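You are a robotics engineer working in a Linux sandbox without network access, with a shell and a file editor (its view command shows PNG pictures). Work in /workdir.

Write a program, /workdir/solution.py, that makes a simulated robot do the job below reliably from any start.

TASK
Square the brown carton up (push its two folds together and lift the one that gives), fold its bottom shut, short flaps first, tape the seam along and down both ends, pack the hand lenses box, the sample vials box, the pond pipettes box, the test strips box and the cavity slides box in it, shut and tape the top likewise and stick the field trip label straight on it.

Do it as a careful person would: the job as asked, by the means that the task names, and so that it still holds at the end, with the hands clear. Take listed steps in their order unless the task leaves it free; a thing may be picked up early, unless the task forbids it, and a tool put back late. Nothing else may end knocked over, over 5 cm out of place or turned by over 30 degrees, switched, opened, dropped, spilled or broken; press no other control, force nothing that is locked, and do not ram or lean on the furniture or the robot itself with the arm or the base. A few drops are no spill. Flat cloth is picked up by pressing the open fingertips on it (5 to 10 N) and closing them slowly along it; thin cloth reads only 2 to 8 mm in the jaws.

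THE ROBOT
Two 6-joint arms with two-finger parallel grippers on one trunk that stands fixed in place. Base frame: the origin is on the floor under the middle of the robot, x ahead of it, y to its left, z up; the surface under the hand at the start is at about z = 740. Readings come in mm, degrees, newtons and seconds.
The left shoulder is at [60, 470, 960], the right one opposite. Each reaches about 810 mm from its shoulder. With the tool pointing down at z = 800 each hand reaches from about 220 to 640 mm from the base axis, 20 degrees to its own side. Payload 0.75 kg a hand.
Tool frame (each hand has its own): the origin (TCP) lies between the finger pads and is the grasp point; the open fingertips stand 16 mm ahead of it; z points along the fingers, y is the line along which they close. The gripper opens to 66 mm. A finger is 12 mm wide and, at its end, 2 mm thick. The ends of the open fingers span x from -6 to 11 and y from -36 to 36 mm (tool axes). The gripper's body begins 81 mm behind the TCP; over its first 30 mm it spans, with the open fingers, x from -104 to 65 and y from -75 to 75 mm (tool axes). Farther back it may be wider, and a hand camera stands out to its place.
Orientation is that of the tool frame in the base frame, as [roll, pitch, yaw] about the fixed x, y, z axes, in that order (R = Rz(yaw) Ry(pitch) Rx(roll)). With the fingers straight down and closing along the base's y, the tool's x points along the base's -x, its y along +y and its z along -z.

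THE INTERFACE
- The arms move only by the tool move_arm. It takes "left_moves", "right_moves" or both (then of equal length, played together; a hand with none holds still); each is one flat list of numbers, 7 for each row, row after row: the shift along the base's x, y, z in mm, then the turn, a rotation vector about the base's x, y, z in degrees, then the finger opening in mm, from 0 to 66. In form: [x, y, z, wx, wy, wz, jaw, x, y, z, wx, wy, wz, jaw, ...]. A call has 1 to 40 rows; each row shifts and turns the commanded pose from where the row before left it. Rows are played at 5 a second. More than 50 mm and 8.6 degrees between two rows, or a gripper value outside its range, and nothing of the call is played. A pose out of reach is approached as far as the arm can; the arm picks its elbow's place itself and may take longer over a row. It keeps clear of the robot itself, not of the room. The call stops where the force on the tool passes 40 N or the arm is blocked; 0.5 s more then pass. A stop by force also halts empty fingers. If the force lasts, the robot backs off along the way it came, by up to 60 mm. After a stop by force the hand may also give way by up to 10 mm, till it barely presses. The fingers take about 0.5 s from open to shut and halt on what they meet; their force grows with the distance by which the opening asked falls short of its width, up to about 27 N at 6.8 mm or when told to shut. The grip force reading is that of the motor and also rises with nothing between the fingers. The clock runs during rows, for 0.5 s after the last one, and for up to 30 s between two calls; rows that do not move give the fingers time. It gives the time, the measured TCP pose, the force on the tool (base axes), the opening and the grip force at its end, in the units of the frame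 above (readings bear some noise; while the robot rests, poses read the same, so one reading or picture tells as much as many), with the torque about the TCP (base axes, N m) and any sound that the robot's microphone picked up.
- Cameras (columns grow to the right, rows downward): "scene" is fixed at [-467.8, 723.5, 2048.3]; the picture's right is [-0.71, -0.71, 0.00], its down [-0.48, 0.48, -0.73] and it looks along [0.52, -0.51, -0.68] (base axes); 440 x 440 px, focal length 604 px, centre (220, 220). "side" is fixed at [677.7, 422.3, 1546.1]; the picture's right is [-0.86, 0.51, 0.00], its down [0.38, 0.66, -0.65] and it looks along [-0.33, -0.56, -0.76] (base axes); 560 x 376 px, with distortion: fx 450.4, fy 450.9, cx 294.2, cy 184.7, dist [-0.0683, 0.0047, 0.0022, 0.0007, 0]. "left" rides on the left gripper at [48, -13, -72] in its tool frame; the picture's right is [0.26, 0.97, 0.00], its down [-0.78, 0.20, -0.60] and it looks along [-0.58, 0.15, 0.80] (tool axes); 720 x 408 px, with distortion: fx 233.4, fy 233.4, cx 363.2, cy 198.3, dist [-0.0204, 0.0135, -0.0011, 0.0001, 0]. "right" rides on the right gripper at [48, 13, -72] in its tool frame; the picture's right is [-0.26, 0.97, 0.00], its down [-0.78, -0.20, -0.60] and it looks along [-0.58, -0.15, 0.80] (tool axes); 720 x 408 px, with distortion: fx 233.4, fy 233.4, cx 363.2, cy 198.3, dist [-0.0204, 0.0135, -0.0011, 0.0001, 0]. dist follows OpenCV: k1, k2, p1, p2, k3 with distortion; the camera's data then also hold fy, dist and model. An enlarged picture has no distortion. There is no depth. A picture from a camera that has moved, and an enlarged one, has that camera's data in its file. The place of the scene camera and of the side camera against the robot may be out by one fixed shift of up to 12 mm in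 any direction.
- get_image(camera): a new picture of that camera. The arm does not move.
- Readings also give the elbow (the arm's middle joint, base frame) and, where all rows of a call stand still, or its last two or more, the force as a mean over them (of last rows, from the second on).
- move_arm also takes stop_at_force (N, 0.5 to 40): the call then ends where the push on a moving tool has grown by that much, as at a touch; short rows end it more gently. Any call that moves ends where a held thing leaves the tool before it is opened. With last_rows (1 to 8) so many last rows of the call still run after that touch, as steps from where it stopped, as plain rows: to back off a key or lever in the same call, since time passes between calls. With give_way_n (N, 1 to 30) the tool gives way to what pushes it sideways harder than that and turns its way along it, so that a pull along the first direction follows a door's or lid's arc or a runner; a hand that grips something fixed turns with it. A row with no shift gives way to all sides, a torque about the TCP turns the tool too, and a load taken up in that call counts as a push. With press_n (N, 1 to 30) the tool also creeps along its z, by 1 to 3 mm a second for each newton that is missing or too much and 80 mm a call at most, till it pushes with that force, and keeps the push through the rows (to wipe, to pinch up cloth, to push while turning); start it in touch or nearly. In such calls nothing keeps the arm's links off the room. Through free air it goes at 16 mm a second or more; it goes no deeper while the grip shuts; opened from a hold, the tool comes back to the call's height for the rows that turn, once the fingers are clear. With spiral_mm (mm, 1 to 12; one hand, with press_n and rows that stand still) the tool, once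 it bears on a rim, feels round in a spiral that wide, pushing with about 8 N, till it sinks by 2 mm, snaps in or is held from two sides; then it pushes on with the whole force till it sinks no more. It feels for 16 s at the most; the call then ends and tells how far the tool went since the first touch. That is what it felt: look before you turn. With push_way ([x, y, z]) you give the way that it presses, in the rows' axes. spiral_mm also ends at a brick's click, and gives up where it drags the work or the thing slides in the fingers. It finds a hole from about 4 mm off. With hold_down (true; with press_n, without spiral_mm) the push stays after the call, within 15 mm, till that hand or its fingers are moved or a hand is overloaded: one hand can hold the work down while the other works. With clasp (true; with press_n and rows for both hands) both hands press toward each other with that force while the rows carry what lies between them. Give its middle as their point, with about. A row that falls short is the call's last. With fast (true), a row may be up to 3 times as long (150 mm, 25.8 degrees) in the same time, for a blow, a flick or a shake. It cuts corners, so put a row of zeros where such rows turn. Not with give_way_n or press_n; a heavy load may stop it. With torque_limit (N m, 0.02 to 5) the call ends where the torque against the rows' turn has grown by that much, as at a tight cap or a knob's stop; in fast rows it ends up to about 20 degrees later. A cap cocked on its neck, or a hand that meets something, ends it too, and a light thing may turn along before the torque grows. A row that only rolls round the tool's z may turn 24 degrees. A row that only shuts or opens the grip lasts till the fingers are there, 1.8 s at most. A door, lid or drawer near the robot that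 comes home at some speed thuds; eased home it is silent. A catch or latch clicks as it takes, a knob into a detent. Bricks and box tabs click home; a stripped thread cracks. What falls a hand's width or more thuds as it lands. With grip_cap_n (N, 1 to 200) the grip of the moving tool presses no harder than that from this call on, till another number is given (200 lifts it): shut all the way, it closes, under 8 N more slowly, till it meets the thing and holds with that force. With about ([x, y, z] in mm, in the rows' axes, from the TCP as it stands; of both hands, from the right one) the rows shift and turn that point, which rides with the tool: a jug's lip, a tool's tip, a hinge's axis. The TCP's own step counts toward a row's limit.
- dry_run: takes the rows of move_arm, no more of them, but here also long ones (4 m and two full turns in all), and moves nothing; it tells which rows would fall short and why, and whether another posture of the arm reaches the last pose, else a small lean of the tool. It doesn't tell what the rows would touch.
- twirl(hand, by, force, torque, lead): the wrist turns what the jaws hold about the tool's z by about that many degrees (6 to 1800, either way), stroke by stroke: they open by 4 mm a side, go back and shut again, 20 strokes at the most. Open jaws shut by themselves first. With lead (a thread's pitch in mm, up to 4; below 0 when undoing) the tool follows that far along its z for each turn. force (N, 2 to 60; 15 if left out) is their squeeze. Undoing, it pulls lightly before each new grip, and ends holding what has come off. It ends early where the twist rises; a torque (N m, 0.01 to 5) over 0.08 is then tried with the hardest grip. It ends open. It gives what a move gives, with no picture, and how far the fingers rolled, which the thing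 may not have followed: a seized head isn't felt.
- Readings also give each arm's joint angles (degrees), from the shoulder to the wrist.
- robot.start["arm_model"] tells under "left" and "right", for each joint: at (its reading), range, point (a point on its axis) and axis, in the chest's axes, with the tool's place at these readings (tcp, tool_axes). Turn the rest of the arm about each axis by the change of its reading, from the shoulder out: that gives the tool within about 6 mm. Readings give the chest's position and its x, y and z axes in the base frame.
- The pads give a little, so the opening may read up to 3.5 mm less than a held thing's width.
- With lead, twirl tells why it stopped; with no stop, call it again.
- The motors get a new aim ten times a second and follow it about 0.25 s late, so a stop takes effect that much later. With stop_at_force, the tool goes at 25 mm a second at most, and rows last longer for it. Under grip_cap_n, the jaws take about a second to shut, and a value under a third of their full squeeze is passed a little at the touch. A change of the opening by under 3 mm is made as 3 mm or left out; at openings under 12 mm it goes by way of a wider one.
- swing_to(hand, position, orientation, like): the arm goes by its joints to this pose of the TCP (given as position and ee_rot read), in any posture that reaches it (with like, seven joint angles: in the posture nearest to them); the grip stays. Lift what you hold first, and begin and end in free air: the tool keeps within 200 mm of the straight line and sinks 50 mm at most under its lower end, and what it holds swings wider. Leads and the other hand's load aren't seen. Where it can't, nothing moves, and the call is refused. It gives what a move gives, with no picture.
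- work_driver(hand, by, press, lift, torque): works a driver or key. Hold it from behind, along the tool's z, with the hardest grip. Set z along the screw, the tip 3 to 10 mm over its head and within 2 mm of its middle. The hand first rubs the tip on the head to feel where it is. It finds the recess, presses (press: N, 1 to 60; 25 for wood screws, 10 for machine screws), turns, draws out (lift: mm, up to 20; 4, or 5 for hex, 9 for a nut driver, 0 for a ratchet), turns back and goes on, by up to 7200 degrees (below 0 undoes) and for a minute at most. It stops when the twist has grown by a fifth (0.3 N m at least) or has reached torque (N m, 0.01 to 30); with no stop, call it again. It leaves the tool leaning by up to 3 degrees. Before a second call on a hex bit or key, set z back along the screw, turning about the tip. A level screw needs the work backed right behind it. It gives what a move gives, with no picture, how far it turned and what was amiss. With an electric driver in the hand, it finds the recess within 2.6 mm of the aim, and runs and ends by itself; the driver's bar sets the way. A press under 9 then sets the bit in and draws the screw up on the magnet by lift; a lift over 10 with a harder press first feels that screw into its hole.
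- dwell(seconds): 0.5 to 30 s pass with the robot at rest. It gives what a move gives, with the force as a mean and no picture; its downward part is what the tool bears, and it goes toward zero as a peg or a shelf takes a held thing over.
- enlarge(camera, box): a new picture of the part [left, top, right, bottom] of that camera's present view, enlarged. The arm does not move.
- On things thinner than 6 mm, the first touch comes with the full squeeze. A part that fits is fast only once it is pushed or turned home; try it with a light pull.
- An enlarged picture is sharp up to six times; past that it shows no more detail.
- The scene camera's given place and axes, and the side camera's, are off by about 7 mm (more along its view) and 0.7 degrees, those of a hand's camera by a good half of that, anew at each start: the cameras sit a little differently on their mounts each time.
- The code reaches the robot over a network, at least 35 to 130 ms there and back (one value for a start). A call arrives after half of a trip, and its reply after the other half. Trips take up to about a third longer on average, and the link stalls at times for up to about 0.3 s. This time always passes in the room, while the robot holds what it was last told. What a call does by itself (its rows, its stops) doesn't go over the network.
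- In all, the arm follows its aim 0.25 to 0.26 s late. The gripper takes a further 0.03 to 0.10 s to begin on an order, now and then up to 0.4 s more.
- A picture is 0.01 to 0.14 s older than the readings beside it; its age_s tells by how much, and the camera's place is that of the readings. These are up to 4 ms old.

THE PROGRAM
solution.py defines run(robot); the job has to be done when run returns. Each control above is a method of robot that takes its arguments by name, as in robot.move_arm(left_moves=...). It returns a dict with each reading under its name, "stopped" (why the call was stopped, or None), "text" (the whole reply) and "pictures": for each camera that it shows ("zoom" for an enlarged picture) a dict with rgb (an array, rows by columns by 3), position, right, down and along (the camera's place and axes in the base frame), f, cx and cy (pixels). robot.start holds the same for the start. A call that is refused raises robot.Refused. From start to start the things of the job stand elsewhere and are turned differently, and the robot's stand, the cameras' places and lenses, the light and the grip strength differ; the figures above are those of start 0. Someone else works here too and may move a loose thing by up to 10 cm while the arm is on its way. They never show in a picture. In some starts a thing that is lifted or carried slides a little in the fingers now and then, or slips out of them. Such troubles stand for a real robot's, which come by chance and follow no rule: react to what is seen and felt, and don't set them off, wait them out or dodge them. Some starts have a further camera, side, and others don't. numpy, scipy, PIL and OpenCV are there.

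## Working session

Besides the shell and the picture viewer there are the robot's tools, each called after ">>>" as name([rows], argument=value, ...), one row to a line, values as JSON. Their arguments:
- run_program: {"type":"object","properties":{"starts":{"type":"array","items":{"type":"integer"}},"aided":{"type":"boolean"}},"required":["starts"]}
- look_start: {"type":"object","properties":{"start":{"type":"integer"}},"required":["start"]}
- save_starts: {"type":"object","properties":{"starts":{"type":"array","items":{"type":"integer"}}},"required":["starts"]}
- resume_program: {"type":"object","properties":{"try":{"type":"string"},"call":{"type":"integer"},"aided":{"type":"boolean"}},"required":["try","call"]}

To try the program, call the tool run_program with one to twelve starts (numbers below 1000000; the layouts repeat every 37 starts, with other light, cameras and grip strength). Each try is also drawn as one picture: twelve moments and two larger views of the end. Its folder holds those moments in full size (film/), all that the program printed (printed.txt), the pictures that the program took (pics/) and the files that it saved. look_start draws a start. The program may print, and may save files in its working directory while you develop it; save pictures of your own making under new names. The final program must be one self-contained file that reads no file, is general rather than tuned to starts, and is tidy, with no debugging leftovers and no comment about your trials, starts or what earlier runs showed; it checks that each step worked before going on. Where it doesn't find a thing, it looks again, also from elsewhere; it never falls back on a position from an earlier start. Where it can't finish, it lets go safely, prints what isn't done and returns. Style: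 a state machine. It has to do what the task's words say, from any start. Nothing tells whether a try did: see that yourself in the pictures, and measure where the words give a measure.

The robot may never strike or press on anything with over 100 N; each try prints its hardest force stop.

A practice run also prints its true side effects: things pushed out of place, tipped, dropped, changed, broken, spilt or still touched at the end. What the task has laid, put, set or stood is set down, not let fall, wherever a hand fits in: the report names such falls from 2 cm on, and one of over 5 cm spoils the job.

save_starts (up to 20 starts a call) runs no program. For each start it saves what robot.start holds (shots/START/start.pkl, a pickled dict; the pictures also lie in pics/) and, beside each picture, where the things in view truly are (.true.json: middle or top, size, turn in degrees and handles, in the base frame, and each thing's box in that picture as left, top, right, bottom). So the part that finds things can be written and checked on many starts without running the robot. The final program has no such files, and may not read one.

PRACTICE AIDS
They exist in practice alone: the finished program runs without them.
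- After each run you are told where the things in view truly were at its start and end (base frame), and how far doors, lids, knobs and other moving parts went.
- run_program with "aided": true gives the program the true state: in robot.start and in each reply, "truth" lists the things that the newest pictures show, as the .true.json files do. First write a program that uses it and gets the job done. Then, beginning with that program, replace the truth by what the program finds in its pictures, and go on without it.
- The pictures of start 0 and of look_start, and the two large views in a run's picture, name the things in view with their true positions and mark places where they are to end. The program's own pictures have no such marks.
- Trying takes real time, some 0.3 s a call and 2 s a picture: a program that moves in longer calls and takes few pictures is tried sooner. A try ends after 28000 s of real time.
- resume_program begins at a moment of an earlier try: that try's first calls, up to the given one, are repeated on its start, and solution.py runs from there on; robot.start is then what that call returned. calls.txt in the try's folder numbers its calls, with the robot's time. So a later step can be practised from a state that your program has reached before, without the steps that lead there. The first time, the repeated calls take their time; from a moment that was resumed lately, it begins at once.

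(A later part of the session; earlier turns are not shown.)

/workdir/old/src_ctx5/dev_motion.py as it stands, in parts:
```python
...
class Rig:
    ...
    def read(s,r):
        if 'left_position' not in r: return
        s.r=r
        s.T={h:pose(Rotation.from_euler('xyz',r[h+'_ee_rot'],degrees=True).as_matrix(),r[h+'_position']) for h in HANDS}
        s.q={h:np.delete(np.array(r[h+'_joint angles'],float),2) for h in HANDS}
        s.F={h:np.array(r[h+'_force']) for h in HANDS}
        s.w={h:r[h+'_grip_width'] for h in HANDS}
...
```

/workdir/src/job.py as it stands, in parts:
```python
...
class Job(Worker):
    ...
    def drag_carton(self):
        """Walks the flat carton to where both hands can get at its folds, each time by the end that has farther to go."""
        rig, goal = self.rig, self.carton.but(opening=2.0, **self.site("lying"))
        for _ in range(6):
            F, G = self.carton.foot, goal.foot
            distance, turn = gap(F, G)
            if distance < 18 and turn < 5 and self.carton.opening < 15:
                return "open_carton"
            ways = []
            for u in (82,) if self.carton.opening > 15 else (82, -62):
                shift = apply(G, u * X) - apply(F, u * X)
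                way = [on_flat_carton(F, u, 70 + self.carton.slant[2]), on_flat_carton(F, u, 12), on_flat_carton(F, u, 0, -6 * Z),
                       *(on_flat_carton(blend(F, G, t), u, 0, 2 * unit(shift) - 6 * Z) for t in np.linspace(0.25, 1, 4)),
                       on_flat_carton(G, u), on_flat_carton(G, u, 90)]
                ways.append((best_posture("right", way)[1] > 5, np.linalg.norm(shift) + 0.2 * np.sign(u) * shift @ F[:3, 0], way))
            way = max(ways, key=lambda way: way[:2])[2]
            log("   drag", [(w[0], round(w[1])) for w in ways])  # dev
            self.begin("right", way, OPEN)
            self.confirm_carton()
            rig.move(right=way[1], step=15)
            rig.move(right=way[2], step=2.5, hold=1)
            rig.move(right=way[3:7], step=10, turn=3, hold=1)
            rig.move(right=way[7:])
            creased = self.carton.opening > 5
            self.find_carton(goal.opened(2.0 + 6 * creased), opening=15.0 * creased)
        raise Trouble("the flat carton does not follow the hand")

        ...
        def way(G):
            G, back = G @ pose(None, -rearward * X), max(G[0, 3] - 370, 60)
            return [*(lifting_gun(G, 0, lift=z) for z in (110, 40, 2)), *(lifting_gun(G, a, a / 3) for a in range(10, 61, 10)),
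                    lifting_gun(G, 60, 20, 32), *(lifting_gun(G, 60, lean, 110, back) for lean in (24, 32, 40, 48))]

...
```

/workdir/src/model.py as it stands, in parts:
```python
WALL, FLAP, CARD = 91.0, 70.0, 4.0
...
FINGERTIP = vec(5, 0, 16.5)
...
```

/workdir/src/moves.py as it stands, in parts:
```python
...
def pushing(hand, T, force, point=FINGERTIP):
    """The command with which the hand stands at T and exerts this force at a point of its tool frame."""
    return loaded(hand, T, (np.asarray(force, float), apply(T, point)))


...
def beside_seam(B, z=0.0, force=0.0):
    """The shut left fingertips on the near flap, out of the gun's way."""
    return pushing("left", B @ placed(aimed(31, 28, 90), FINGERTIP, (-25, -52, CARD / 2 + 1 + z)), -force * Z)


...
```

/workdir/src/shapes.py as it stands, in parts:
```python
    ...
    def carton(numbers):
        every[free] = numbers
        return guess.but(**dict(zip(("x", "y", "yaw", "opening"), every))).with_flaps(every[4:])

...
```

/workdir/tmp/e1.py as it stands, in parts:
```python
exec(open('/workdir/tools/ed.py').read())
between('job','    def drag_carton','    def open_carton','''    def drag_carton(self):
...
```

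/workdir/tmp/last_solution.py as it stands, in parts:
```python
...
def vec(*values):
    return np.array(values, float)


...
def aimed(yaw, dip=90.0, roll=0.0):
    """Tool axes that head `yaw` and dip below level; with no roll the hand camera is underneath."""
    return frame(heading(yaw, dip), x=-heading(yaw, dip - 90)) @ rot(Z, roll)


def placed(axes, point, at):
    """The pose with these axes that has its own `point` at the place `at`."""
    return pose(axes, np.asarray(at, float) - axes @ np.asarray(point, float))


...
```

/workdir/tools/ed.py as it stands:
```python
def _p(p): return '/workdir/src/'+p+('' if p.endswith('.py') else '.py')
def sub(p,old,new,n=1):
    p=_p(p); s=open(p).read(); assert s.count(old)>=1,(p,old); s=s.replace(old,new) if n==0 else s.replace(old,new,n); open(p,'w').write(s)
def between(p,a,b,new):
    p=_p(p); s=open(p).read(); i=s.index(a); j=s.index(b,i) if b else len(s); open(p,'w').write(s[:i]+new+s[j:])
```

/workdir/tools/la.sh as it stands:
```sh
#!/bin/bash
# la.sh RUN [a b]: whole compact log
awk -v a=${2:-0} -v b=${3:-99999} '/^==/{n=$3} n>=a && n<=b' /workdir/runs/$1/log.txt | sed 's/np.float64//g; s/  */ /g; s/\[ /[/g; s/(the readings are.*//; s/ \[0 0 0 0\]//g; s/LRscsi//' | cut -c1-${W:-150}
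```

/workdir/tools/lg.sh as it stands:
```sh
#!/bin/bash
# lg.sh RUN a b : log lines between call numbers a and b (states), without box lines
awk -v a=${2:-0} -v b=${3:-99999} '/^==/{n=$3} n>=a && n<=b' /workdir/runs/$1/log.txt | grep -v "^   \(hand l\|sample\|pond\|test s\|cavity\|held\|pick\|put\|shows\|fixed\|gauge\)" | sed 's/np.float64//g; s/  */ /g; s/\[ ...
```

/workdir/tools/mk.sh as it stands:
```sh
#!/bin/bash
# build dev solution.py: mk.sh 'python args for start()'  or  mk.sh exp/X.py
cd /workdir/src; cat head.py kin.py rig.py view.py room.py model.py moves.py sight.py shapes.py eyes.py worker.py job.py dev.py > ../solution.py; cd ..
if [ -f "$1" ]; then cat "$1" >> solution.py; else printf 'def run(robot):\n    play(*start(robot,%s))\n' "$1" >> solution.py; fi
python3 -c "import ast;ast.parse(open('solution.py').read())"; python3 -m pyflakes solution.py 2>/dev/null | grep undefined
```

```bash
cd /workdir; tools/la.sh 135_start15 | cut -c1-220 | head -70; grep -n "def on_flat_carton" -A10 src/moves.py
```

```text
== drag_carton 93 t0
 drag [(np.True_, 23), (np.True_, 104)]
 C #98  410 0.94 d0.7 ly [369.5 -213.8 -125.1 2. ] | err [-0.3 -0.6 -0. 0. ] 
 C #106  378 0.97 d0.8 ly [330.9 -190.5 -105.2 2. ] | err [-0. -1.1 0.1 0. ] 
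 drag [(np.True_, 20), (np.True_, 18)]
 C #110 Rscsi 332 0.99 d0.8 ly [330.4 -190. -105.2 2. ] | err [-0.5 -0.7 0.1 0. ] 
 C #118  335 0.97 d0.7 ly [339.5 -187.7 -104.2 2. ] | err [0.3 -0.4 -0. 0. ] 
 drag [(np.True_, 14), (np.True_, 23)]
 C #123  377 0.97 d0.7 ly [338.9 -188.5 -104.2 2. ] | err [-0.2 -1.2 0.1 0. ] 
 C #131  398 0.98 d0.7 ly [331.3 -192. -99.9 2. ] | err [0. -1.6 0. 0. ] 
 drag [(np.True_, 18), (np.True_, 7)]
 C #135 Rscsi 332 0.98 d0.8 ly [330.8 -191.2 -99.8 2. ] | err [-0.4 -0.9 0.2 0. ] 
 C #143  352 0.98 d0.7 ly [341. -189.1 -98.6 2. ] | err [0.1 -0.6 0.2 0. ] 
 drag [(np.True_, 11), (np.True_, 13)]
 C #148  395 0.97 d0.8 ly [340.5 -190.2 -98.6 2. ] | err [-0.4 -1.7 0.2 0. ] 
 C #156  399 0.97 d0.7 ly [337.1 -192.5 -96.9 2. ] | err [-0.3 -1.7 0.3 0. ] 
 drag [(np.True_, 12), (np.True_, 6)]
 C #160 Rscsi 333 0.97 d0.8 ly [337.1 -191.5 -96.9 2. ] | err [-0.3 -0.6 0.3 0. ] 
 C #168  363 0.97 d0.7 ly [342. -189.5 -96.3 2. ] | err [-0.1 -0.6 0.3 0. ] 
!! TROUBLE drag_carton 168 the flat carton does not follow the hand
 PEEK 169 Bb=0 Bt=0 Bw=178 Fb=0 Ft=0 Lw=2 Rb=-0 Rt=-0 Rw=2
== take_stock 169 t0
 C #175 Lscsi 354 0.96 d0.9 ly [341.1 -190.2 -96.6 3.2] | err [-1.1 -1.2 0. 1.2] 
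 C #181  575 0.96 d0.6 ly [342.4 -189.1 -96.5 2. ] | err [0.5 -0.1 0.1 0. ] 
 hand lenses #186 Lscsi 109 0.99 d0.9 [401.6 192.5 756. 140.8] | err [-0.8 -0.2 0. -0.5] 
 sample vials #189 Lscsi 159 0.92 d0.8 [441.4 352.2 757. 162.9] | err [-1.1 -0. 0. 0.7] 
 pond pipette #192 Lscsi 113 0.95 d0.9 [520.2 226.3 754. 78. ] | err [-0.7 0.1 0. 0.7] 
 test strips #195 Lscsi 63 0.95 d1.0 [284.3 390.6 753. 40. ] | err [-1.7 -0.7 0. -0.3] 
 cavity slide #198 Lscsi 85 0.96 d0.9 [319.9 311.5 751. -149.2] | err [-2.1 -0.2 0. 0.6] 
== clear_site 198 t0
== drag_carton 198 t0
 drag [(np.True_, 10), (np.True_, 10)]
 C #203  412 0.98 d0.8 ly [341.5 -190.4 -96.5 2. ] | err [-0.6 -1.5 0.1 0. ] 
 C #211  414 0.94 d0.7 ly [339.5 -191.6 -95.3 2. ] | err [0.1 -0.6 0.2 0. ] 
 drag [(np.True_, 10), (np.True_, 5)]
 C #215 Rscsi 323 0.95 d0.8 ly [338.8 -191.7 -95.3 2. ] | err [-0.8 -0.7 0.2 0. ] 
 C #223  348 0.95 d0.7 ly [344.4 -190.9 -95. 2. ] | err [0.2 -0.4 0.1 0. ] 
== open_carton 223 t0
11:def on_flat_carton(F, u, z=0.0, force=(0, 0, 0)):
12-    """The open right fingertips, upright on the middle line of the flat carton whose foot frame is F."""
13-    return pushing("right", F @ placed(frame(-Z, x=-Y), FINGERTIP, (u, 0, 2 * CARD + 6.5 + z)), force)
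14-
15-
16-def chisel(hand, F, u, z, force=(0, 0, 0)):
17-    """A fingertip set against a fold of the lying carton, whose foot frame is F."""
18-    axes, tip = (aimed(0, 55, -90), FINGERTIP) if hand == "left" else (aimed(180, 55, 90), FINGERTIP - Y * OPEN / 2)
19-    return pushing(hand, F @ placed(axes, tip, (u, -25, z)), F[:3, :3] @ force, tip)
20-
21-
```

View /workdir/runs/135_start15/film.png

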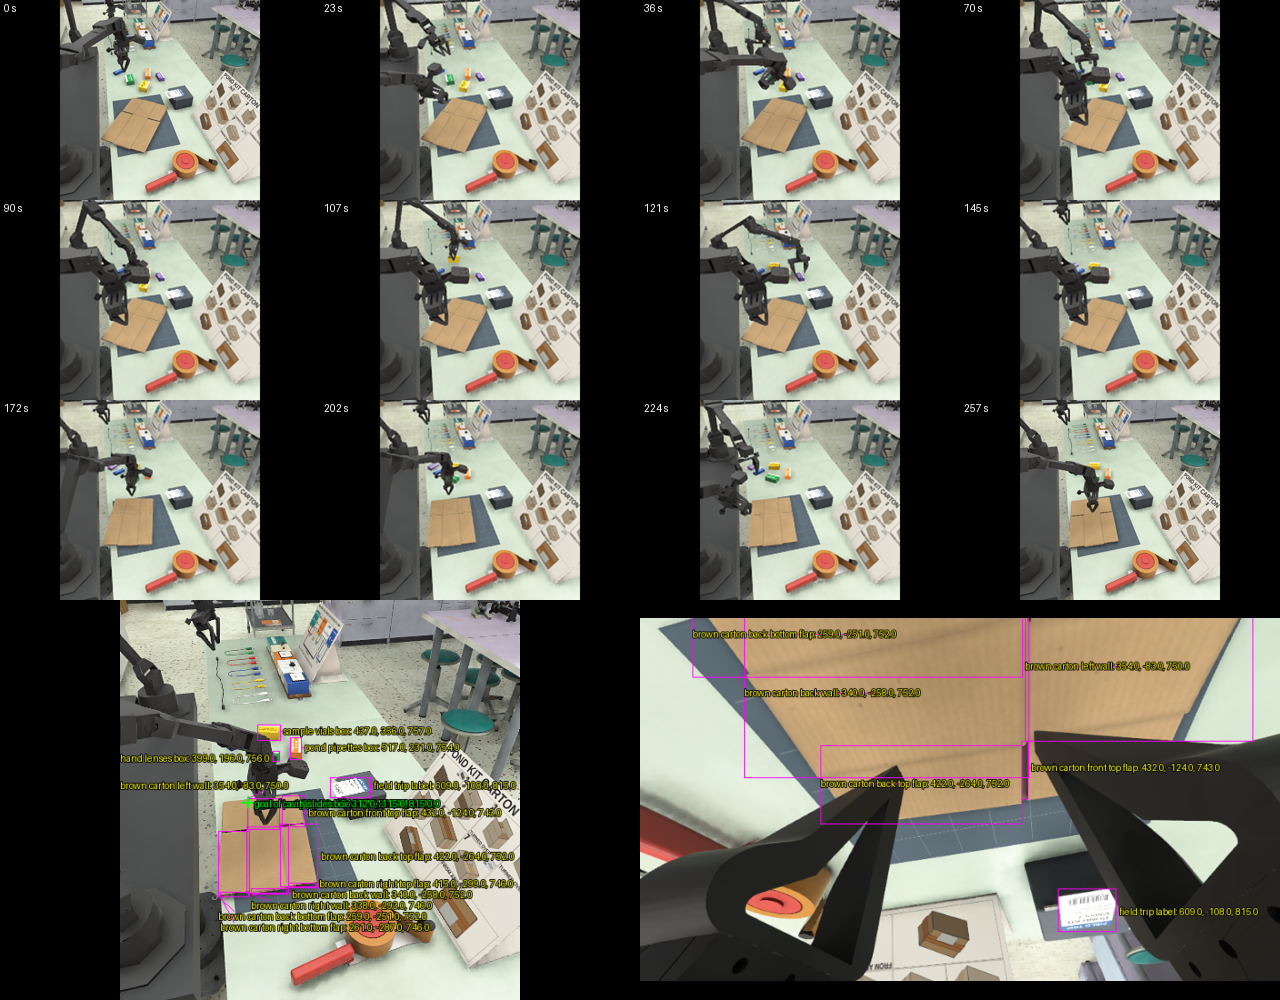

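```bash
cd /workdir; cat > tmp/e.py <<'E'
exec(open('tools/ed.py').read())
sub('job','for u in (82,) if self.carton.opening > 15 else (82, -62):','for u in (75,) if self.carton.opening > 15 or turn < 4 else (195, -62):')
sub('job','np.linalg.norm(shift) + 0.2 * np.sign(u) * shift @ F[:3, 0], way))','np.linalg.norm(shift) + 0.2 * np.sign(u) * shift @ F[:3, 0], way))',0)
E
python3 tmp/e.py; tools/mk.sh "'134_start15',93,halt=1,stop='open_carton'"; grep -n "for u in (75" src/job.py
```

```text
215:            for u in (75,) if self.carton.opening > 15 or turn < 4 else (195, -62):
```

>>> resume_program(try="134_start15", call=93, aided=true)

```text
start 15: the program ran to its end; ended at 181 s after 37 calls; force stops 0; side effects: none; picture: runs/136_start15/film.png
truly, at the start (base frame, mm): hand lenses box middle [380.0, 184.0, 756.0], turned -88.0 degrees; brown carton inside top [379.0, -130.0, 815.0], turned -124.0 degrees; sample vials box middle [465.0, 81.0, 757.0], turned 61.0 degrees; pond pipettes box middle [517.0, 231.0, 754.0], turned 78.0 degrees; test strips box middle [593.0, 173.0, 753.0], turned 96.0 degrees; cavity slides box middle [317.0, 314.0, 751.0], turned -149.0 degrees; field trip label middle [609.0, -108.0, 815.0], turned -86.0 degrees; brown carton left bottom flap middle [367.0, -80.0, 750.0], turned to 0.0 degrees (shut 90.0, open 0.0); brown carton front bottom flap middle [344.0, -107.0, 743.0], turned to 0.0 degrees (shut 90.0, open 0.0); brown carton left wall middle [431.0, -124.0, 750.0], turned to 2.0 degrees (shut 90.0, open 0.0); brown carton back bottom flap middle [265.0, -222.0, 752.0], turned to 0.0 degrees (shut 90.0, open 0.0); brown carton back wall middle [332.0, -268.0, 752.0], turned to 178.0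 degrees (shut 90.0, open 0.0); brown carton left top flap middle [495.0, -167.0, 750.0], turned to 0.0 degrees (shut 90.0, open 0.0); brown carton front top flap middle [479.0, -198.0, 743.0], turned to 0.0 degrees (shut 90.0, open 0.0); brown carton right wall middle [312.0, -297.0, 746.0], turned to 2.0 degrees (shut 90.0, open 0.0); brown carton back top flap middle [399.0, -314.0, 752.0], turned to 0.0 degrees (shut 90.0, open 0.0)
truly, at the end (base frame, mm): brown carton middle [350.0, -123.0, 743.0], turned -91.0 degrees; hand lenses box middle [399.0, 196.0, 756.0], turned 142.0 degrees; brown carton inside top [310.0, -123.0, 815.0], turned -91.0 degrees; sample vials box middle [437.0, 356.0, 757.0], turned 163.0 degrees; pond pipettes box middle [517.0, 231.0, 754.0], turned 78.0 degrees; test strips box middle [280.0, 393.0, 753.0], turned 41.0 degrees; cavity slides box middle [317.0, 314.0, 751.0], turned -149.0 degrees; field trip label middle [609.0, -108.0, 815.0], turned -86.0 degrees; brown carton left wall middle [350.0, -88.0, 750.0], turned to 2.0 degrees (shut 90.0, open 0.0); brown carton left bottom flap middle [273.0, -87.0, 750.0], turned to 0.0 degrees (shut 90.0, open 0.0); brown carton left top flap middle [427.0, -89.0, 750.0], turned to 0.0 degrees (shut 90.0, open 0.0); brown carton front bottom flap middle [268.0, -122.0, 743.0], turned to 0.0 degrees (shut 90.0, open 0.0); brown carton front top flap middle [431.0, -124.0, 743.0], turned to 0.0 degrees (shut 90.0, open 0.0); brown carton back wall middle [348.0, -263.0, 752.0], turned to 178.0 degrees (shut 90.0, open 0.0); brown carton back bottom flap middle [267.0, -262.0, 752.0], turned to 0.0 degrees (shut 90.0, open 0.0); brown carton back top flap middle [429.0, -264.0, 752.0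], turned to 0.0 degrees (shut 90.0, open 0.0)
truly, parts that move: brown carton left bottom flap turns from 90 (shut) to 0 (open) degrees: 0 at the start, 0 to 0 on the way, 0 at the end; brown carton front bottom flap turns from 90 (shut) to 0 (open) degrees: 0 at the start, 0 to 0 on the way, 0 at the end; brown carton left wall turns from 90 (shut) to 0 (open) degrees: 2 at the start, 2 to 2 on the way, 2 at the end; brown carton back bottom flap turns from 90 (shut) to 0 (open) degrees: 0 at the start, 0 to 0 on the way, 0 at the end; brown carton back wall turns from 90 (shut) to 0 (open) degrees: 178 at the start, 178 to 178 on the way, 178 at the end; brown carton left top flap turns from 90 (shut) to 0 (open) degrees: 0 at the start, 0 to 0 on the way, 0 at the end; brown carton front top flap turns from 90 (shut) to 0 (open) degrees: 0 at the start, 0 to 0 on the way, 0 at the end; brown carton right wall turns from 90 (shut) to 0 (open) degrees: 2 at the start, 2 to 2 on the way, 2 at the end
```

```bash
cd /workdir; tools/la.sh 136_start15 | cut -c1-220 | head -40
```

```text
== drag_carton 93 t0
 drag [(np.True_, 44), (np.True_, 104)]
 C #98  422 0.96 d0.7 ly [370. -213.8 -125.1 2. ] | err [0.2 -0.6 0. 0. ] 
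 C #106  381 0.95 d0.7 ly [334.5 -188.8 -99.3 2. ] | err [-0.3 0.1 0.2 0. ] 
 drag [(np.True_, 34), (np.True_, 9)]
 C #110 Rscsi 256 0.96 d0.8 ly [333.5 -190.8 -99.3 2. ] | err [-1.3 -1.8 0.2 0. ] 
 C #118  329 0.89 d0.7 ly [334.7 -193.6 -85.4 2. ] | err [-0.2 -0.4 0.1 0. ] 
 drag [(np.True_, 3), (np.True_, 22)]
 C #122 Rscsi 390 0.94 d0.8 ly [334.3 -194.8 -85.4 2. ] | err [-0.6 -1.6 0.1 0. ] 
 C #130  365 0.85 d0.8 ly [346.8 -195.5 -91.3 2. ] | err [-0.4 0.1 0.2 0. ] 
== open_carton 130 t0
```

```bash
cd /workdir; cat src/moves.py
```

```text
BOX_GRIP_N, GUN_SWING_N, FULL_GRIP_N, LABEL_JAW = 12, 15, 200, 32.0


def pushing(hand, T, force, point=FINGERTIP):
    """The command with which the hand stands at T and exerts this force at a point of its tool frame."""
    return loaded(hand, T, (np.asarray(force, float), apply(T, point)))


def on_flat_carton(F, u, z=0.0, force=(0, 0, 0)):
    """The open right fingertips, upright on the middle line of the flat carton whose foot frame is F."""
    return pushing("right", F @ placed(frame(-Z, x=-Y), FINGERTIP, (u, 0, 2 * CARD + 6.5 + z)), force)


def chisel(hand, F, u, z, force=(0, 0, 0)):
    """A fingertip set against a fold of the lying carton, whose foot frame is F."""
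    axes, tip = (aimed(0, 55, -90), FINGERTIP) if hand == "left" else (aimed(180, 55, 90), FINGERTIP - Y * OPEN / 2)
    return pushing(hand, F @ placed(axes, tip, (u, -25, z)), F[:3, :3] @ force, tip)


def raised_fold(F, angle, push=0.0, bend=0.0, off=0.0):
    """The right fingertip in the fold that gives, at this angle of the end wall, pushing toward the other fold."""
    out, onward = rot(Y, -angle) @ X, rot(Y, -angle) @ Z
    u, _, z = vec(LONG / 2, 0, CARD) + out * (SHORT + off)
    toward = -unit(X * LONG + out * SHORT) if not bend else -out
    return chisel("right", F, u, z, toward * push + onward * bend)


def clasp(hand, C, grip, dip=0.0, force=0.0, off=0.0):
    """Both fingertips on an end wall of the carton, whose middle frame is C; grip is their place and roll."""
    v, w, roll = grip
    inward = -SIDE[hand] * X
    axes = rot(Z, SIDE[hand] * dip) @ frame(inward, x=-Y) @ rot(Z, SIDE[hand] * roll)
    T = C @ placed(axes, FINGERTIP, vec(0, v, w) - inward * (LONG / 2 + CARD + off))
    return pushing(hand, T, C[:3, :3] @ inward * force)


def on_flap_top(B, angle, radius=50.0):
    """The right jaws round the free edge of the upper left short flap; B is the rim frame."""
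    return B @ pose(rot(Y, angle), (-LONG / 2 - 2, 0, -CARD)) @ placed(frame(-Z, x=-Y), FINGERTIP, (0, 0, radius))


def on_left_flap(B, angle, off=0.0, force=0.0):
    """The left fingertips on the outer face of the upper left short flap."""
    flap = rot(Y, angle)
    at = vec(-LONG / 2 - 2, 0, -CARD) + flap @ vec(-2 - off, 0, 46)
    axes = aimed(0, np.interp(angle, [-50, 0, 90], [15, 25, 42]))
    return pushing("left", B @ placed(axes, FINGERTIP, at), B[:3, :3] @ flap @ X * force)


def wedge(B, u, z, force=(0, 0, 0), w=19.0, lean=5.0):
    """The open right fingers, upright between the short flaps, with the right tip at this place."""
    tip = FINGERTIP - Y * OPEN / 2
    return pushing("right", B @ placed(rot(X, -lean) @ frame(-Z, x=-Y), tip, (u, w, z)), B[:3, :3] @ force, tip)


def on_right_flap(B, angle, w, off=0.0, force=0.0):
    """The right tip of the wedge on the upper right short flap: on its free edge while that leans outward."""
    flap = rot(Y, -angle)
    point = vec(2 + off, 0, FLAP if angle < 0 else FLAP - 16)
    u, _, z = vec(LONG / 2 + 2, 0, -CARD - 18 * (angle < 0)) + flap @ point
    return wedge(B, u, z, rot(Y, -max(angle, 0)) @ X * -force, w)


def on_near_flap(B, angle, off=0.0, force=0.0):
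    """The edge of the left fingers on the outer face of the near long flap."""
    flap, edge = rot(X, -angle), FINGERTIP + 5 * X
    at = vec(0, -SHORT / 2 - 2, 0) + flap @ vec(-50, -2 - off, 58)
    return pushing("left", B @ placed(frame(heading(0, 45), x=Y), edge, at), B[:3, :3] @ flap @ Y * force, edge)


def on_long_flap(hand, B, angle, u=84.0, radius=52.0):
    """The jaws round the side edge of an upper long flap: the left hand's is the near one, the right hand's the far one."""
    hinge = B @ pose(rot(Z, 90 - 90 * SIDE[hand])) @ pose(rot(X, angle), (0, SHORT / 2 + 2, 0))
    return hinge @ placed(aimed(180, 15, 180), FINGERTIP, (u, 0, radius))


def holding_down(B, w, z=0.0, force=(0, 0, 0)):
    """The shut left fingers, lying flat on the shut flaps, across the seam as squarely as the arm can."""
    poses = [B @ placed(aimed(yaw, 22.5, 90), FINGERTIP, (-2, w, CARD / 2 + 2.5 + z)) for yaw in range(70, 63, -1)]
    T = next((T for T in poses if best_posture("left", [T])[1] > 8), poses[-1])
    return pushing("left", T, B[:3, :3] @ force, vec(5, 0, -25))


def beside_seam(B, z=0.0, force=0.0):
    """The shut left fingertips on the near flap, out of the gun's way."""
    return pushing("left", B @ placed(aimed(31, 28, 90), FINGERTIP, (-25, -52, CARD / 2 + 1 + z)), -force * Z)


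def bracing(B, off=0.0, z=0.0, force=0.0):
    """The shut left fingers against the middle of the left wall."""
    T = B @ placed(aimed(0, 22), FINGERTIP, (-LONG / 2 - CARD - off, 0, z - 36))
    return pushing("left", T, B[:3, :3] @ X * force)


def gun_in_hand(swing, pitch=0.0, twist=0.0, along=0.0, across=0.0):
    """The gun's pose in the tool frame: with a swing of -90 as it is picked up, with none along the fingers."""
    axes = frame(-Z, x=-X) @ rot(Z, pitch) @ rot(X, twist)
    return pose(rot(Y, 90 + swing), PINCH) @ placed(axes, GUN_GRIP - (along, 0, 7 + across), (0, 0, 0))


def gun_on_seam(B, u, z, rake):
    """The gun with its roller's middle at this place in the plane of the seam and its handle `rake` above level."""
    return B @ placed(frame(Y, x=rot(Y, -rake) @ -X), GUN_ROLLER, (u, 0, z))


def holding_gun(G, hold, force):
    """The hand that has the gun at G while its roller exerts this force; the gun gives a little in the jaws."""
    roller, middle, pivot = apply(G, [GUN_ROLLER, GUN_MASS_AT, GUN_GRIP])
    torque = G[:3, 2] @ (np.cross(roller - pivot, -force) + np.cross(middle - pivot, -GUN_WEIGHT * Z)) / 1000
    pitch = np.sign(torque) * np.interp(abs(torque), [0, 0.55, 0.85, 2.0], [0, 2.0, 5.8, 6.5])
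    return G @ pose(None, GUN_GRIP) @ pose(rot(Z, -pitch)) @ pose(None, -GUN_GRIP) @ inverse(hold)


def carrying_gun(G, hold, force):
    """The command that brings the soft arm to that pose."""
    roller, middle = apply(G, [GUN_ROLLER, GUN_MASS_AT])
    return loaded("right", holding_gun(G, hold, force), (GUN_WEIGHT * Z, middle), (force, roller))


def lifting_gun(G, angle, lean=0.0, lift=0.0, back=0.0):
    """The right hand on the handle of the gun that lies at G, raised about its nose by this angle and then lifted."""
    T = G @ inverse(gun_in_hand(-90))
    pinch = apply(G @ pose(rot(Y, angle), GUN_NOSE), apply(inverse(G) @ T, PINCH) - GUN_NOSE)
    return placed(rot(G[:3, 1], -lean) @ T[:3, :3], PINCH, pinch + lift * Z - back * G[:3, 0])


def in_flap(B, side, angle, force=0.0, lift=0.0):
    """A fingertip on the inner face of an upper flap that leans outward by this angle; the hand and its command."""
    hand, out, hinge, axes = {"left": ("left", -X, (-LONG / 2, 0, -CARD), aimed(10, 65)),
                              "right": ("right", X, (LONG / 2, 0, -CARD), aimed(170, 65)),
                              "near": ("left", -Y, (-25, -SHORT / 2, 0), aimed(35, 58)),
                              "far": ("right", Y, (-25, SHORT / 2, 0), aimed(200, 70))}[side]
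    flap = rot(np.cross(Z, out), angle)
    return pushing(hand, B @ placed(axes, FINGERTIP, hinge + flap @ Z * 48 + Z * lift), B[:3, :3] @ flap @ out * force)


def box_grips(size, upright=False):
    """Ways to take a box, the plainest first: the tool in the box's frame before and after the jaws have squared it."""
    def tool(twist, tip, lean, turn):
        axes = rot(Z, twist) @ rot(Y, lean) @ rot(X, tip) @ frame(-Z, x=X) @ rot(Z, turn)
        return placed(axes, FINGERTIP, (0, 0, size[2] / 2 - 14))

    twists, tips, leans = (np.union1d(a, np.negative(a)) for a in ((0, 12, 24, 32, 38), (0, 7, 14), (0, 15, 30, 42, 50)))
    ways = itertools.product(twists, tips, leans, (0, 180))
    for twist, tip, lean, turn in sorted(ways, key=lambda w: abs(w[0]) / 6 + abs(w[1]) / 4 + abs(w[2]) / 15):
        if upright and (tip or lean) or size[1] / np.cos(np.radians(twist)) + abs(twist) / 5 > 59:
            continue
        yield tool(twist, tip, lean, turn), tool(0, 0, lean, turn)


def box_pulls(T, size):
    """Ways to draw the box at T nearer with the shut left fingers on its top: their poses, and the shift of the box."""
    top = apply(T, size[2] / 2 * Z)
    for length, swerve, dip in itertools.product((90, 55), (0, 25, -25, 50, -50), (55, 45, 35)):
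        axes, shift = aimed(bearing("left", top), dip, 90), -length * heading(bearing("left", top) + swerve)
        over, first, last = (placed(axes, FINGERTIP, at) for at in (top + 45 * Z, top, top + shift))
        yield [over, first, pushing("left", first, -7 * Z), pushing("left", last, 4 * unit(shift) - 7 * Z),
               last, shifted(last, 45 * Z)], shift


def packed(B, name):
    """The place of a box in the carton whose rim frame is B."""
    u, w, floor = PACKING[name]
    return B @ pose(rot(Z, 90), (u, w, floor - WALL + BOXES[name][2] / 2))


def label_grips():
    """Ways to pinch the label's free end, the plainest first: how far that is bent up, and the tool in its frame."""
    ways = itertools.product((30, 38, 46, 54, 62), (0, 15, -15, 30, -30, 45, -45), (90, -90))
    for dip, swerve, roll in sorted(ways, key=lambda way: abs(way[0] - 44) / 8 + abs(way[1]) / 12):
        yield dip, placed(aimed(90 + swerve, 0, roll), FINGERTIP, LABEL_PINCH)


def label_place(B, hand, w):
    """Where the label is to lie, with its pinched end toward this hand's side; B is the rim frame."""
    return B @ pose(rot(Z, 90 * SIDE[hand]), (0, w, CARD / 2 + 0.5))


def round_label(L, grip, back=0.0):
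    """The open jaws round the free end of the label at L."""
    return placed(holding_label(L, grip)[:3, :3], FINGERTIP + back * Z, apply(L, LABEL_PINCH))


def holding_label(L, grip, height=0.0, back=0.0):
    """The hand on the bent-up end of the label, whose bend is so high over its place L and whose far end over its own."""
    dip, pinch = grip
    length = LABEL_HALF[1] - LABEL_BEND[1]
    drawn = length - np.sqrt(length ** 2 - min(height, length * np.sin(np.radians(dip + 6))) ** 2)
    return L @ placed(rot(X, -dip), LABEL_BEND, LABEL_BEND + (0, drawn - back, height)) @ pinch


def on_label(hand, L, y, z=0.0, force=0.0):
    """The shut fingers on the middle line of the label at L, coming from this hand's side."""
    T = placed(aimed(bearing(hand, L[:3, 3]) + 10 * SIDE[hand], 46, 90), FINGERTIP, apply(L, (0, y, z + 1)))
    return pushing(hand, T, -force * Z)


def lookouts(hand, point):
    """Poses from which a hand's camera has a point in sight beside the fingers."""
    for turn, dip, far in ((0, 60, 260), (30, 80, 260), (-30, 45, 300), (0, 40, 380)):
        yield placed(aimed(bearing(hand, point) + turn, dip), (-40, 0, far), point)


def facing_end_wall(hand, B):
    """The hand with its camera on the end wall of its own side and on the seam."""
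    return B @ pose(rot(Z, 90 - 90 * SIDE[hand])) @ placed(aimed(180, 48), (48, 13 * SIDE[hand], -72), (260, 0, 70))
```

```bash
cd /workdir; grep == runs/134_start17/log.txt | tr '\n' ' ' | cut -c1-900; echo; tools/lg.sh 134_start17 344 372 | cut -c1-260 | head -50
```

```text
== survey 0 t0 == clear_site 38 t0 == drag_carton 76 t110 == take_stock 132 t0 == clear_site 160 t0 == drag_carton 160 t0 == open_carton 174 t0 == stand_bottom_up 198 t0 == brace_carton 216 t0 == fold_short_flaps 231 t0 == fold_near_flap 256 t0 == fold_far_flap 269 t0 == check_flaps 283 t344 == fetch_gun 287 t0 == tape_left_wall 314 t0 == tape_seam 344 t0 == tape_right_wall 352 t423 == take_stock 354 t0 == take_stock 398 t0 == take_stock 434 t0 == take_stock 470 t0 == take_stock 506 t0 == take_stock 542 t0 == give_up 578 t0 

== tape_seam 344 t0
346 t410 r p[299.9 -150.1 1151.3] e[-1.3 -0.4 5.9] F[4. 8. 8.] w21.8 heard=rip
 miss [-0.1 4.7 -0.2] [2.1 -1.9 -0.7] 0 -65 14
347 t412 r p[303.7 -209.4 1139. ] e[-2.6 1.4 6.5] F[3. 5. 9.] w21.8 heard=rip
 miss [0.8 1.3 -0.8] [2. 1.4 -0.7] 0 -40 14
348 t415 r p[307.5 -275.9 1119. ] e[-1.2 2.4 5.9] F[4. 4. 5.] w22.1 heard=rip
 miss [1.4 -1.7 -1.7] [2.6 2.4 -0.7] 0 -10 14
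349 t417 r p[307.5 -335.9 1096.4] e[-0.9 3.2 5.4] F[6. 4. 5.] w22.4 heard=rip
 miss [-0.8 -0.6 -1.5] [3.5 1.2 -0.7] 0 20 14
350 t420 r p[309.8 -392.4 1061.7] e[1.2 2.1 1.3] F[1. 2. 6.] w22.7 heard=rip
 miss [-0.5 2.4 1.2] [3. 0.8 -0.7] 0 48 14
351 t422 r p[312.4 -444. 1022.9] e[0.7 -0.3 0.3] F[2. 1. 5.] w22.7 heard=rip
 miss [-2.5 -0.4 0.8] [2.6 2.5 -0.7] 0 74 14
== tape_right_wall 352 t423
353 t424 l p[251.9 -110.9 933.3] e[-61.1 -109. -5.5] F[1. -2. -0.] w0.0 stopped in row 3 (left hand): the force on the tool passed its limit at 40 N 
!! TROUBLE tape_right_wall 353 a move fell short: stopped in row 3 (left hand): the force on the tool passed its limit at 40 N 
 PEEK 354 Bb=90 Bw=92 Fb=90 Ft=2 Lb=90 Lw=88 Rb=90
== take_stock 354 t0
356 t431 r p[487.9 -508.9 1048.8] e[0.5 0.8 -3.4] F[-8. 2. -8.] w21.8 heard=snap
 C #368 scsi 0 0.00 d20.0 NONE | true [286. 404.6 34.6 88. ] [90 90 90 90] res 235
 lookout carton right
 C #372 scsiRscsi 0 0.00 d20.0 NONE | true [283.5 389.7 34.7 88. ] [90 90 90 90] res 235
 lookout carton left
 C #377 scsiLRscsi 58 0.06 d1.6 NONE | true [215.1 -19.7 -26.9 88. ] [90 90 90 90] res 210
 lookout carton right
 C #382 scsiLRscsi 176 0.11 d1.4 NONE | true [214.6 -21. -27.4 88. ] [90 90 90 90] res 212
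 lookout carton right
 C #387 scsiLRscsi 257 0.12 d1.3 NONE | true [214.7 -22.2 -27.6 88. ] [90 90 90 90] res 213
 lookout carton left
 C #392 scsiLRscsi 279 0.10 d1.3 NONE | true [280.7 32. -0.6 88.5] [90 90 90 90] res 158
 lookout carton left
 C #397 scsiLRscsi 120 0.04 d1.4 NONE | true [281.6 41.5 10. 88.5] [90 90 90 90] res 158
!! TROUBLE take_stock 397 the carton is not to be seen
 PEEK 398 Bb=90 Bw=92 Fb=90 Ft=1 Lb=90 Lt=0 Lw=88 Rb=90
```

```bash
cd /workdir; cat > tmp/e.py <<'E'
exec(open('tools/ed.py').read())
between('moves','def beside_seam','def bracing','''def beside_seam(B, z=0.0, force=0.0):
    """The shut left fingers, lying flat on the outer edge of the near flap, out of the gun's way."""
    T = B @ placed(aimed(31, 21.5, 90), FINGERTIP, (-20, -52, CARD / 2 + 2.5 + z))
    return pushing("left", T, -force * Z, vec(5, 0, -20))


''')
E
python3 tmp/e.py; grep -n "def beside_seam" -A9 src/moves.py; for r in 134_start14 134_start19; do grep == runs/$r/log.txt | tr '\n' ' ' | sed 's/== //g; s/ t[0-9]*//g'; echo; done; tools/mk.sh "'134_start17',344,halt=1,peek=1,stop='turn_upright'"
```

```text
86:def beside_seam(B, z=0.0, force=0.0):
87-    """The shut left fingers, lying flat on the outer edge of the near flap, out of the gun's way."""
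88-    T = B @ placed(aimed(31, 21.5, 90), FINGERTIP, (-20, -52, CARD / 2 + 2.5 + z))
89-    return pushing("left", T, -force * Z, vec(5, 0, -20))
90-
91-
92-def bracing(B, off=0.0, z=0.0, force=0.0):
93-    """The shut left fingers against the middle of the left wall."""
94-    T = B @ placed(aimed(0, 22), FINGERTIP, (-LONG / 2 - CARD - off, 0, z - 36))
95-    return pushing("left", T, B[:3, :3] @ X * force)
survey 0 clear_site 38 drag_carton 73 open_carton 85 stand_bottom_up 109 brace_carton 127 fold_short_flaps 142 fold_near_flap 167 fold_far_flap 180 check_flaps 194 fetch_gun 198ape_left_wall 220ape_seam 250ape_right_wall 258 put_gun_back 279 check_tape 288urn_upright 298 splay_flaps 319 pack_boxes 345 pack_boxes 388 pack_boxes 431 pack_boxes 476 pack_boxes 519 pack_boxes 564 fold_short_flaps 565 fold_near_flap 590 fold_far_flap 603 check_flaps 617 fetch_gun 621ape_left_wall 643ape_seam 669ape_right_wall 677 put_gun_back 698 check_tape 707 fetch_label 717 lay_label 739 press_label 755 check_label 777idy_up 783 
survey 0ake_stock 47 survey 51 clear_site 92 drag_carton 131 open_carton 158 stand_bottom_up 182 brace_carton 200 fold_short_flaps 215 fold_near_flap 240 fold_far_flap 253 check_flaps 267 fetch_gun 271ape_left_wall 293ape_seam 322ape_right_wall 330 put_gun_back 351 check_tape 360urn_upright 370 splay_flaps 391 pack_boxes 417 pack_boxes 463 pack_boxes 507 pack_boxes 551 pack_boxes 595 pack_boxes 640 fold_short_flaps 641 fold_near_flap 666 fold_far_flap 679 check_flaps 692 fetch_gun 696ape_left_wall 723ape_seam 749ape_right_wall 757 put_gun_back 777 check_tape 786 fetch_label 796 lay_label 818 press_label 839 check_label 861idy_up 867 
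```

>>> resume_program(try="134_start17", call=344, aided=true)

```text
start 17: the program ran to its end; ended at 482 s after 48 calls; force stops 0; side effects: none; picture: runs/137_start17/film.png
truly, at the start (base frame, mm): brown carton middle [336.0, -130.0, 743.0], turned -96.0 degrees; hand lenses box middle [310.0, 114.0, 756.0], turned -177.0 degrees; brown carton inside top [297.0, -126.0, 815.0], turned -96.0 degrees; sample vials box middle [274.0, 245.0, 757.0], turned 27.0 degrees; pond pipettes box middle [394.0, 274.0, 754.0], turned -152.0 degrees; test strips box middle [558.0, 225.0, 753.0], turned -111.0 degrees; cavity slides box middle [572.0, 91.0, 751.0], turned 36.0 degrees; field trip label middle [562.0, -37.0, 815.0], turned -99.0 degrees; brown carton left top flap middle [417.0, -103.0, 750.0], turned to 0.0 degrees (shut 90.0, open 0.0); brown carton front top flap middle [417.0, -138.0, 743.0], turned to 0.0 degrees (shut 90.0, open 0.0); brown carton left wall middle [340.0, -95.0, 750.0], turned to 2.0 degrees (shut 90.0, open 0.0); brown carton back top flap middle [403.0, -278.0, 752.0], turned to 0.0 degrees (shut 90.0, open 0.0); brown carton back wall middle [322.0, -269.0, 752.0], turned to 178.0 degrees (shut 90.0, open 0.0); brown carton left bottom flap middle [262.0, -88.0, 750.0], turned to 0.0 degrees (shut 90.0, open 0.0); brown carton front bottom flap middle [255.0, -122.0, 743.0], turned to 0.0 degrees (shut 90.0, open 0.0); brown carton back bottom flap middle [241.0, -261.0, 752.0], turned to 0.0 degrees (shut 90.0, open 0.0)
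truly, at the end (base frame, mm): brown carton middle [261.0, -149.0, 858.0], turned -89.0 degrees; hand lenses box middle [520.0, 347.0, 756.0], turned 165.0 degrees; brown carton inside top [333.0, -148.0, 898.0], turned -89.0 degrees; sample vials box middle [274.0, 245.0, 757.0], turned 27.0 degrees; pond pipettes box middle [394.0, 274.0, 754.0], turned -152.0 degrees; test strips box middle [558.0, 225.0, 753.0], turned -111.0 degrees; cavity slides box middle [318.0, 350.0, 751.0], turned 157.0 degrees; field trip label middle [562.0, -37.0, 815.0], turned -99.0 degrees; brown carton left wall middle [331.0, -44.0, 858.0], turned to 88.0 degrees (shut 90.0, open 0.0); brown carton left bottom flap middle [331.0, -79.0, 900.0], turned to 89.9 degrees (shut 90.0, open 0.0); brown carton right wall middle [335.0, -257.0, 858.0], turned to 88.0 degrees (shut 90.0, open 0.0); brown carton right bottom flap middle [335.0, -222.0, 900.0], turned to 89.9 degrees (shut 90.0, open 0.0); brown carton left top flap middle [331.0, -44.0, 781.0], turned to 0.0 degrees (shut 90.0, open 0.0); brown carton back bottom flap middle [369.0, -152.0, 904.0], turned to 90.0 degrees (shut 90.0, open 0.0); brown carton front bottom flap middle [297.0, -149.0, 903.0], turned to 90.2 degrees (shut 90.0, open 0.0); brown carton right top flap middle [334.0, -257.0, 781.0], turned to -0.0 degrees (shut 90.0, open 0.0)
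truly, parts that move: brown carton left top flap turns from 90 (shut) to 0 (open) degrees: 0 at the start, 0 to 0 on the way, 0 at the end; brown carton front top flap turns from 90 (shut) to 0 (open) degrees: 0 at the start, -0.5 to 4.9 on the way, -0.1 at the end; brown carton left wall turns from 90 (shut) to 0 (open) degrees: 2 at the start, 2 to 135 on the way, 88 at the end; brown carton back top flap turns from 90 (shut) to 0 (open) degrees: 0 at the start, -2.2 to 3.7 on the way, 1.2 at the end; brown carton back wall turns from 90 (shut) to 0 (open) degrees: 178 at the start, 45 to 178 on the way, 92 at the end; brown carton left bottom flap turns from 90 (shut) to 0 (open) degrees: 0 at the start, 0 to 104.7 on the way, 89.9 at the end; brown carton front bottom flap turns from 90 (shut) to 0 (open) degrees: 0 at the start, -3.7 to 90.4 on the way, 90.2 at the end; brown carton back bottom flap turns from 90 (shut) to 0 (open) degrees: 0 at the start, -8.7 to 90.1 on the way, 90 at the end
```

```bash
cd /workdir; tools/la.sh 137_start17 | cut -c1-220 | head -60
```

```text
== tape_seam 344 t0
346 t409 r p[300.7 -150.2 1151.1] e[-0.4 -0.5 5.7] F[4. 8. 7.] w21.8 heard=rip
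 miss [-0.7 3.2 0.1] [2.1 -1.9 -0.7] 0 -65 14
347 t412 r p[303.6 -208.9 1138.7] e[-1.6 1.5 6.2] F[3. 5. 8.] w21.8 heard=rip
 miss [1.4 1.6 -0.5] [1.5 0.3 -0.7] 0 -40 14
348 t414 r p[306.4 -276.7 1119. ] e[-1.4 1.6 5.9] F[4. 4. 7.] w22.1 heard=rip
 miss [0.4 0.1 -1.5] [2.5 1.4 -0.7] 0 -10 14
349 t417 r p[307.9 -335.6 1096. ] e[-0.8 2.7 5. ] F[4. 2. 5.] w22.4 heard=rip, rip
 miss [-0.2 -1. -1.5] [2.8 1.5 -0.7] 0 20 14
350 t419 r p[309.8 -392.2 1061.3] e[1.2 2. 0.9] F[1. 2. 4.] w22.7 heard=rip
 miss [-0.1 1.1 1.3] [2.7 0.8 -0.7] 0 48 14
351 t422 r p[311.4 -444.1 1022.4] e[0.6 -0.4 -0.2] F[1. 1. 3.] w22.7 heard=rip
 miss [-2.4 0.7 1.1] [2.6 1.6 -0.7] 0 74 14
== tape_right_wall 352 t423
 hang #357  481 0.84 d0.5 [23.3 5.6 -0.4 6.6 4. ] | true [22.3 5.6] roller err [-0.8 1.9 0.3]
 C #361  277 0.58 d0.9 bo [322.8 -150.7 -88.6 89.2] [90 90 90 90] | err [-1.6 0.9 0.5 1.2] [90 90 90 90] 
363 t436 r p[320.2 -473.5 1003. ] e[0.1 1.4 -0.6] F[-4. 6. 1.] w22.7 heard=rip
 miss [1. 1. 1.] [0.9 2. -0.7] 0 97 14
 miss [-2.1 -2.7 2.4] [1.6 2.7 -0.7] 0 130 10
 miss [-0.8 -1. 0.7] [0.2 0.8 1. ] 0 130 10
 miss [0.5 -1.1 -0.5] [-0.4 0.2 1.4] 0 129 -15
367 t443 l p[319.5 -27.7 875.8] e[9.5 7.9 -6.5] F[-4. 13. 4.] w0.0 r p[319.5 -495.1 969.4] e[1.3 -9.3 -5.3] F[2. -12. -2.] w23.0 heard=rip
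 miss [-2. -1.9 2.6] [-0. -0.6 1.1] 0 121 -29
368 t445 l p[319.2 -27.7 875.5] e[9.2 7.9 -6.7] F[-4. 11. 2.] w0.0 r p[316.8 -478.3 982.3] e[0.1 -8.2 -2.6] F[3. -9. -5.] w23.0 heard=rip
 miss [-1.4 0.2 -1.4] [-0. -2. 2.9] 0 121 -51
 miss [-0.8 0.5 -1.1] [-0. -1.8 2. ] 0 121 -52
370 t450 l p[321.8 -27.4 876.2] e[8.3 5.5 -4.9] F[-2. 7. 2.] w0.0 r p[314.7 -388.4 1065.5] e[-0.4 -8.8 -4.9] F[-1. -4. -8.] w23.0 heard=snap
 miss [-2. -1.8 -3. ] [-0. -1.5 1.2] 0 121 -54
 miss [-3.9 -4.9 -5.5] [-0. -2.8 -0.9] 0 123 -54
== put_gun_back 373 t455
 red tape gun #382  230 0.56 d1.0 [406. -505.7 769. 11. ] | err [0.1 0.9 0. -0.2] 
== check_tape 382 t0
 C #392 scsi 842 0.77 d0.7 bo [329.5 -149.1 -89. 88.9] [90 90 90 90] | err [1.2 1.4 -0.1 0.9] [90 90 90 90] 
 tape 74 74 74 73 73 72 71 71 70 57 57 58 60 62 62 63 63 63 64 22 22 23 48 50 53
== turn_upright 392 t0
```

```bash
cd /workdir; tools/mk.sh "'134_start19',749,halt=1,peek=1,stop='put_gun_back'"; tools/lg.sh 134_start19 723 757 | cut -c1-200 | grep " C #"; tools/lg.sh 134_start14 643 677 | cut -c1-200 | grep " C #"
```

```text
 C #732 LRscsi 291 0.83 d0.9 up [368.3 -147.3 -90.8 87.9] [90 90 90 90] | err [0.3 1.1 0.1 0.7] [90 89 90 90] 
 C #749 LRscsi 269 0.81 d0.9 up [368.5 -146.4 -90.9 87.6] [90 90 90 90] | err [0.4 1.9 -0. 0.4] [90 90 90 90] 
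 C #765 Lscsi 257 0.63 d1.3 up [369.9 -149.2 -89.4 87.9] [90 90 90 90] | err [1.9 -0.6 1.6 0.7] [90 90 90 90] 
 C #652 LRscsi 284 0.79 d0.9 up [368.2 -143.1 -90.7 87.2] [90 90 90 90] | err [-0.4 0.6 -0.3 -0. ] [90 89 90 90] 
 C #669 LRscsi 252 0.77 d0.8 up [368.6 -142.8 -90.9 87. ] [90 90 90 90] | err [-0.1 0.8 -0.4 -0.2] [90 90 90 90] 
 C #686 LRscsi 274 0.71 d1.0 up [367.7 -143.4 -90.9 87.2] [90 90 90 90] | err [-0.8 0.5 -0.4 -0. ] [90 90 90 90] 
```

>>> resume_program(try="134_start19", call=749, aided=true)

```text
start 19: the program ran to its end; ended at 1171 s after 28 calls; force stops 0; side effects: pond gun is still touched; picture: runs/138_start19/film.png
truly, at the start (base frame, mm): brown carton middle [332.0, -103.0, 743.0], turned -108.0 degrees; hand lenses box middle [250.0, 277.0, 756.0], turned 117.0 degrees; brown carton inside top [294.0, -91.0, 815.0], turned -108.0 degrees; sample vials box middle [545.0, 250.0, 757.0], turned -128.0 degrees; pond pipettes box middle [590.0, 98.0, 754.0], turned -54.0 degrees; test strips box middle [400.0, 270.0, 753.0], turned -83.0 degrees; cavity slides box middle [350.0, 138.0, 751.0], turned -76.0 degrees; field trip label middle [548.0, -58.0, 815.0], turned -90.0 degrees; brown carton left wall middle [342.0, -70.0, 750.0], turned to 2.0 degrees (shut 90.0, open 0.0); brown carton back wall middle [289.0, -237.0, 752.0], turned to 178.0 degrees (shut 90.0, open 0.0); brown carton left top flap middle [416.0, -94.0, 750.0], turned to 0.0 degrees (shut 90.0, open 0.0); brown carton left bottom flap middle [269.0, -46.0, 750.0], turned to 0.0 degrees (shut 90.0, open 0.0); brown carton front top flap middle [409.0, -128.0, 743.0], turned to 0.0 degrees (shut 90.0, open 0.0); brown carton front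 bottom flap middle [254.0, -79.0, 743.0], turned to 0.0 degrees (shut 90.0, open 0.0); brown carton back top flap middle [366.0, -261.0, 752.0], turned to 0.0 degrees (shut 90.0, open 0.0); brown carton back bottom flap middle [212.0, -212.0, 752.0], turned to 0.0 degrees (shut 90.0, open 0.0)
truly, at the end (base frame, mm): brown carton middle [435.0, -147.0, 789.0], turned -91.0 degrees; brown carton inside top [363.0, -145.0, 749.0], turned -91.0 degrees; sample vials box middle [365.0, -187.0, 766.0], turned 180.0 degrees; pond pipettes box middle [359.0, -155.0, 796.0], turned -180.0 degrees; test strips box middle [351.0, -106.0, 795.0], turned 179.0 degrees; cavity slides box middle [347.0, -205.0, 794.0], turned 179.0 degrees; field trip label middle [548.0, -58.0, 815.0], turned -90.0 degrees; brown carton left wall middle [365.0, -42.0, 789.0], turned to 87.2 degrees (shut 90.0, open 0.0); brown carton left top flap middle [366.0, -77.0, 831.0], turned to 89.9 degrees (shut 90.0, open 0.0); red tape gun middle [368.0, -341.0, 999.0], turned 84.0 degrees; brown carton left bottom flap middle [366.0, -77.0, 747.0], turned to 89.7 degrees (shut 90.0, open 0.0); brown carton front top flap middle [399.0, -146.0, 834.0], turned to 90.2 degrees (shut 90.0, open 0.0); brown carton back top flap middle [327.0, -151.0, 834.0], turned to 90.3 degrees (shut 90.0, open 0.0); brown carton back wall middle [291.0, -150.0, 789.0], turned to 92.8 degrees (shut 90.0, open 0.0); brown carton front bottom flap middle [399.0, -146.0, 743.0], turned to 90.0 degrees (shut 90.0, open 0.0); brown carton back bottom flap middle [327.0, -151.0, 743.0], turned to 90.0 degrees (shut 90.0, open 0.0)
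truly, parts that move: brown carton left wall turns from 90 (shut) to 0 (open) degrees: 2 at the start, 2 to 135 on the way, 87.2 at the end; brown carton back wall turns from 90 (shut) to 0 (open) degrees: 178 at the start, 45 to 178 on the way, 92.8 at the end; brown carton left top flap turns from 90 (shut) to 0 (open) degrees: 0 at the start, -59.9 to 107.9 on the way, 89.9 at the end; brown carton left bottom flap turns from 90 (shut) to 0 (open) degrees: 0 at the start, 0 to 107 on the way, 89.7 at the end; brown carton front top flap turns from 90 (shut) to 0 (open) degrees: 0 at the start, -100.7 to 90.2 on the way, 90.2 at the end; brown carton front bottom flap turns from 90 (shut) to 0 (open) degrees: 0 at the start, -4.6 to 90.4 on the way, 90 at the end; brown carton back top flap turns from 90 (shut) to 0 (open) degrees: 0 at the start, -78.1 to 90.3 on the way, 90.3 at the end; brown carton back bottom flap turns from 90 (shut) to 0 (open) degrees: 0 at the start, -9.8 to 90.2 on the way, 90 at the end
```

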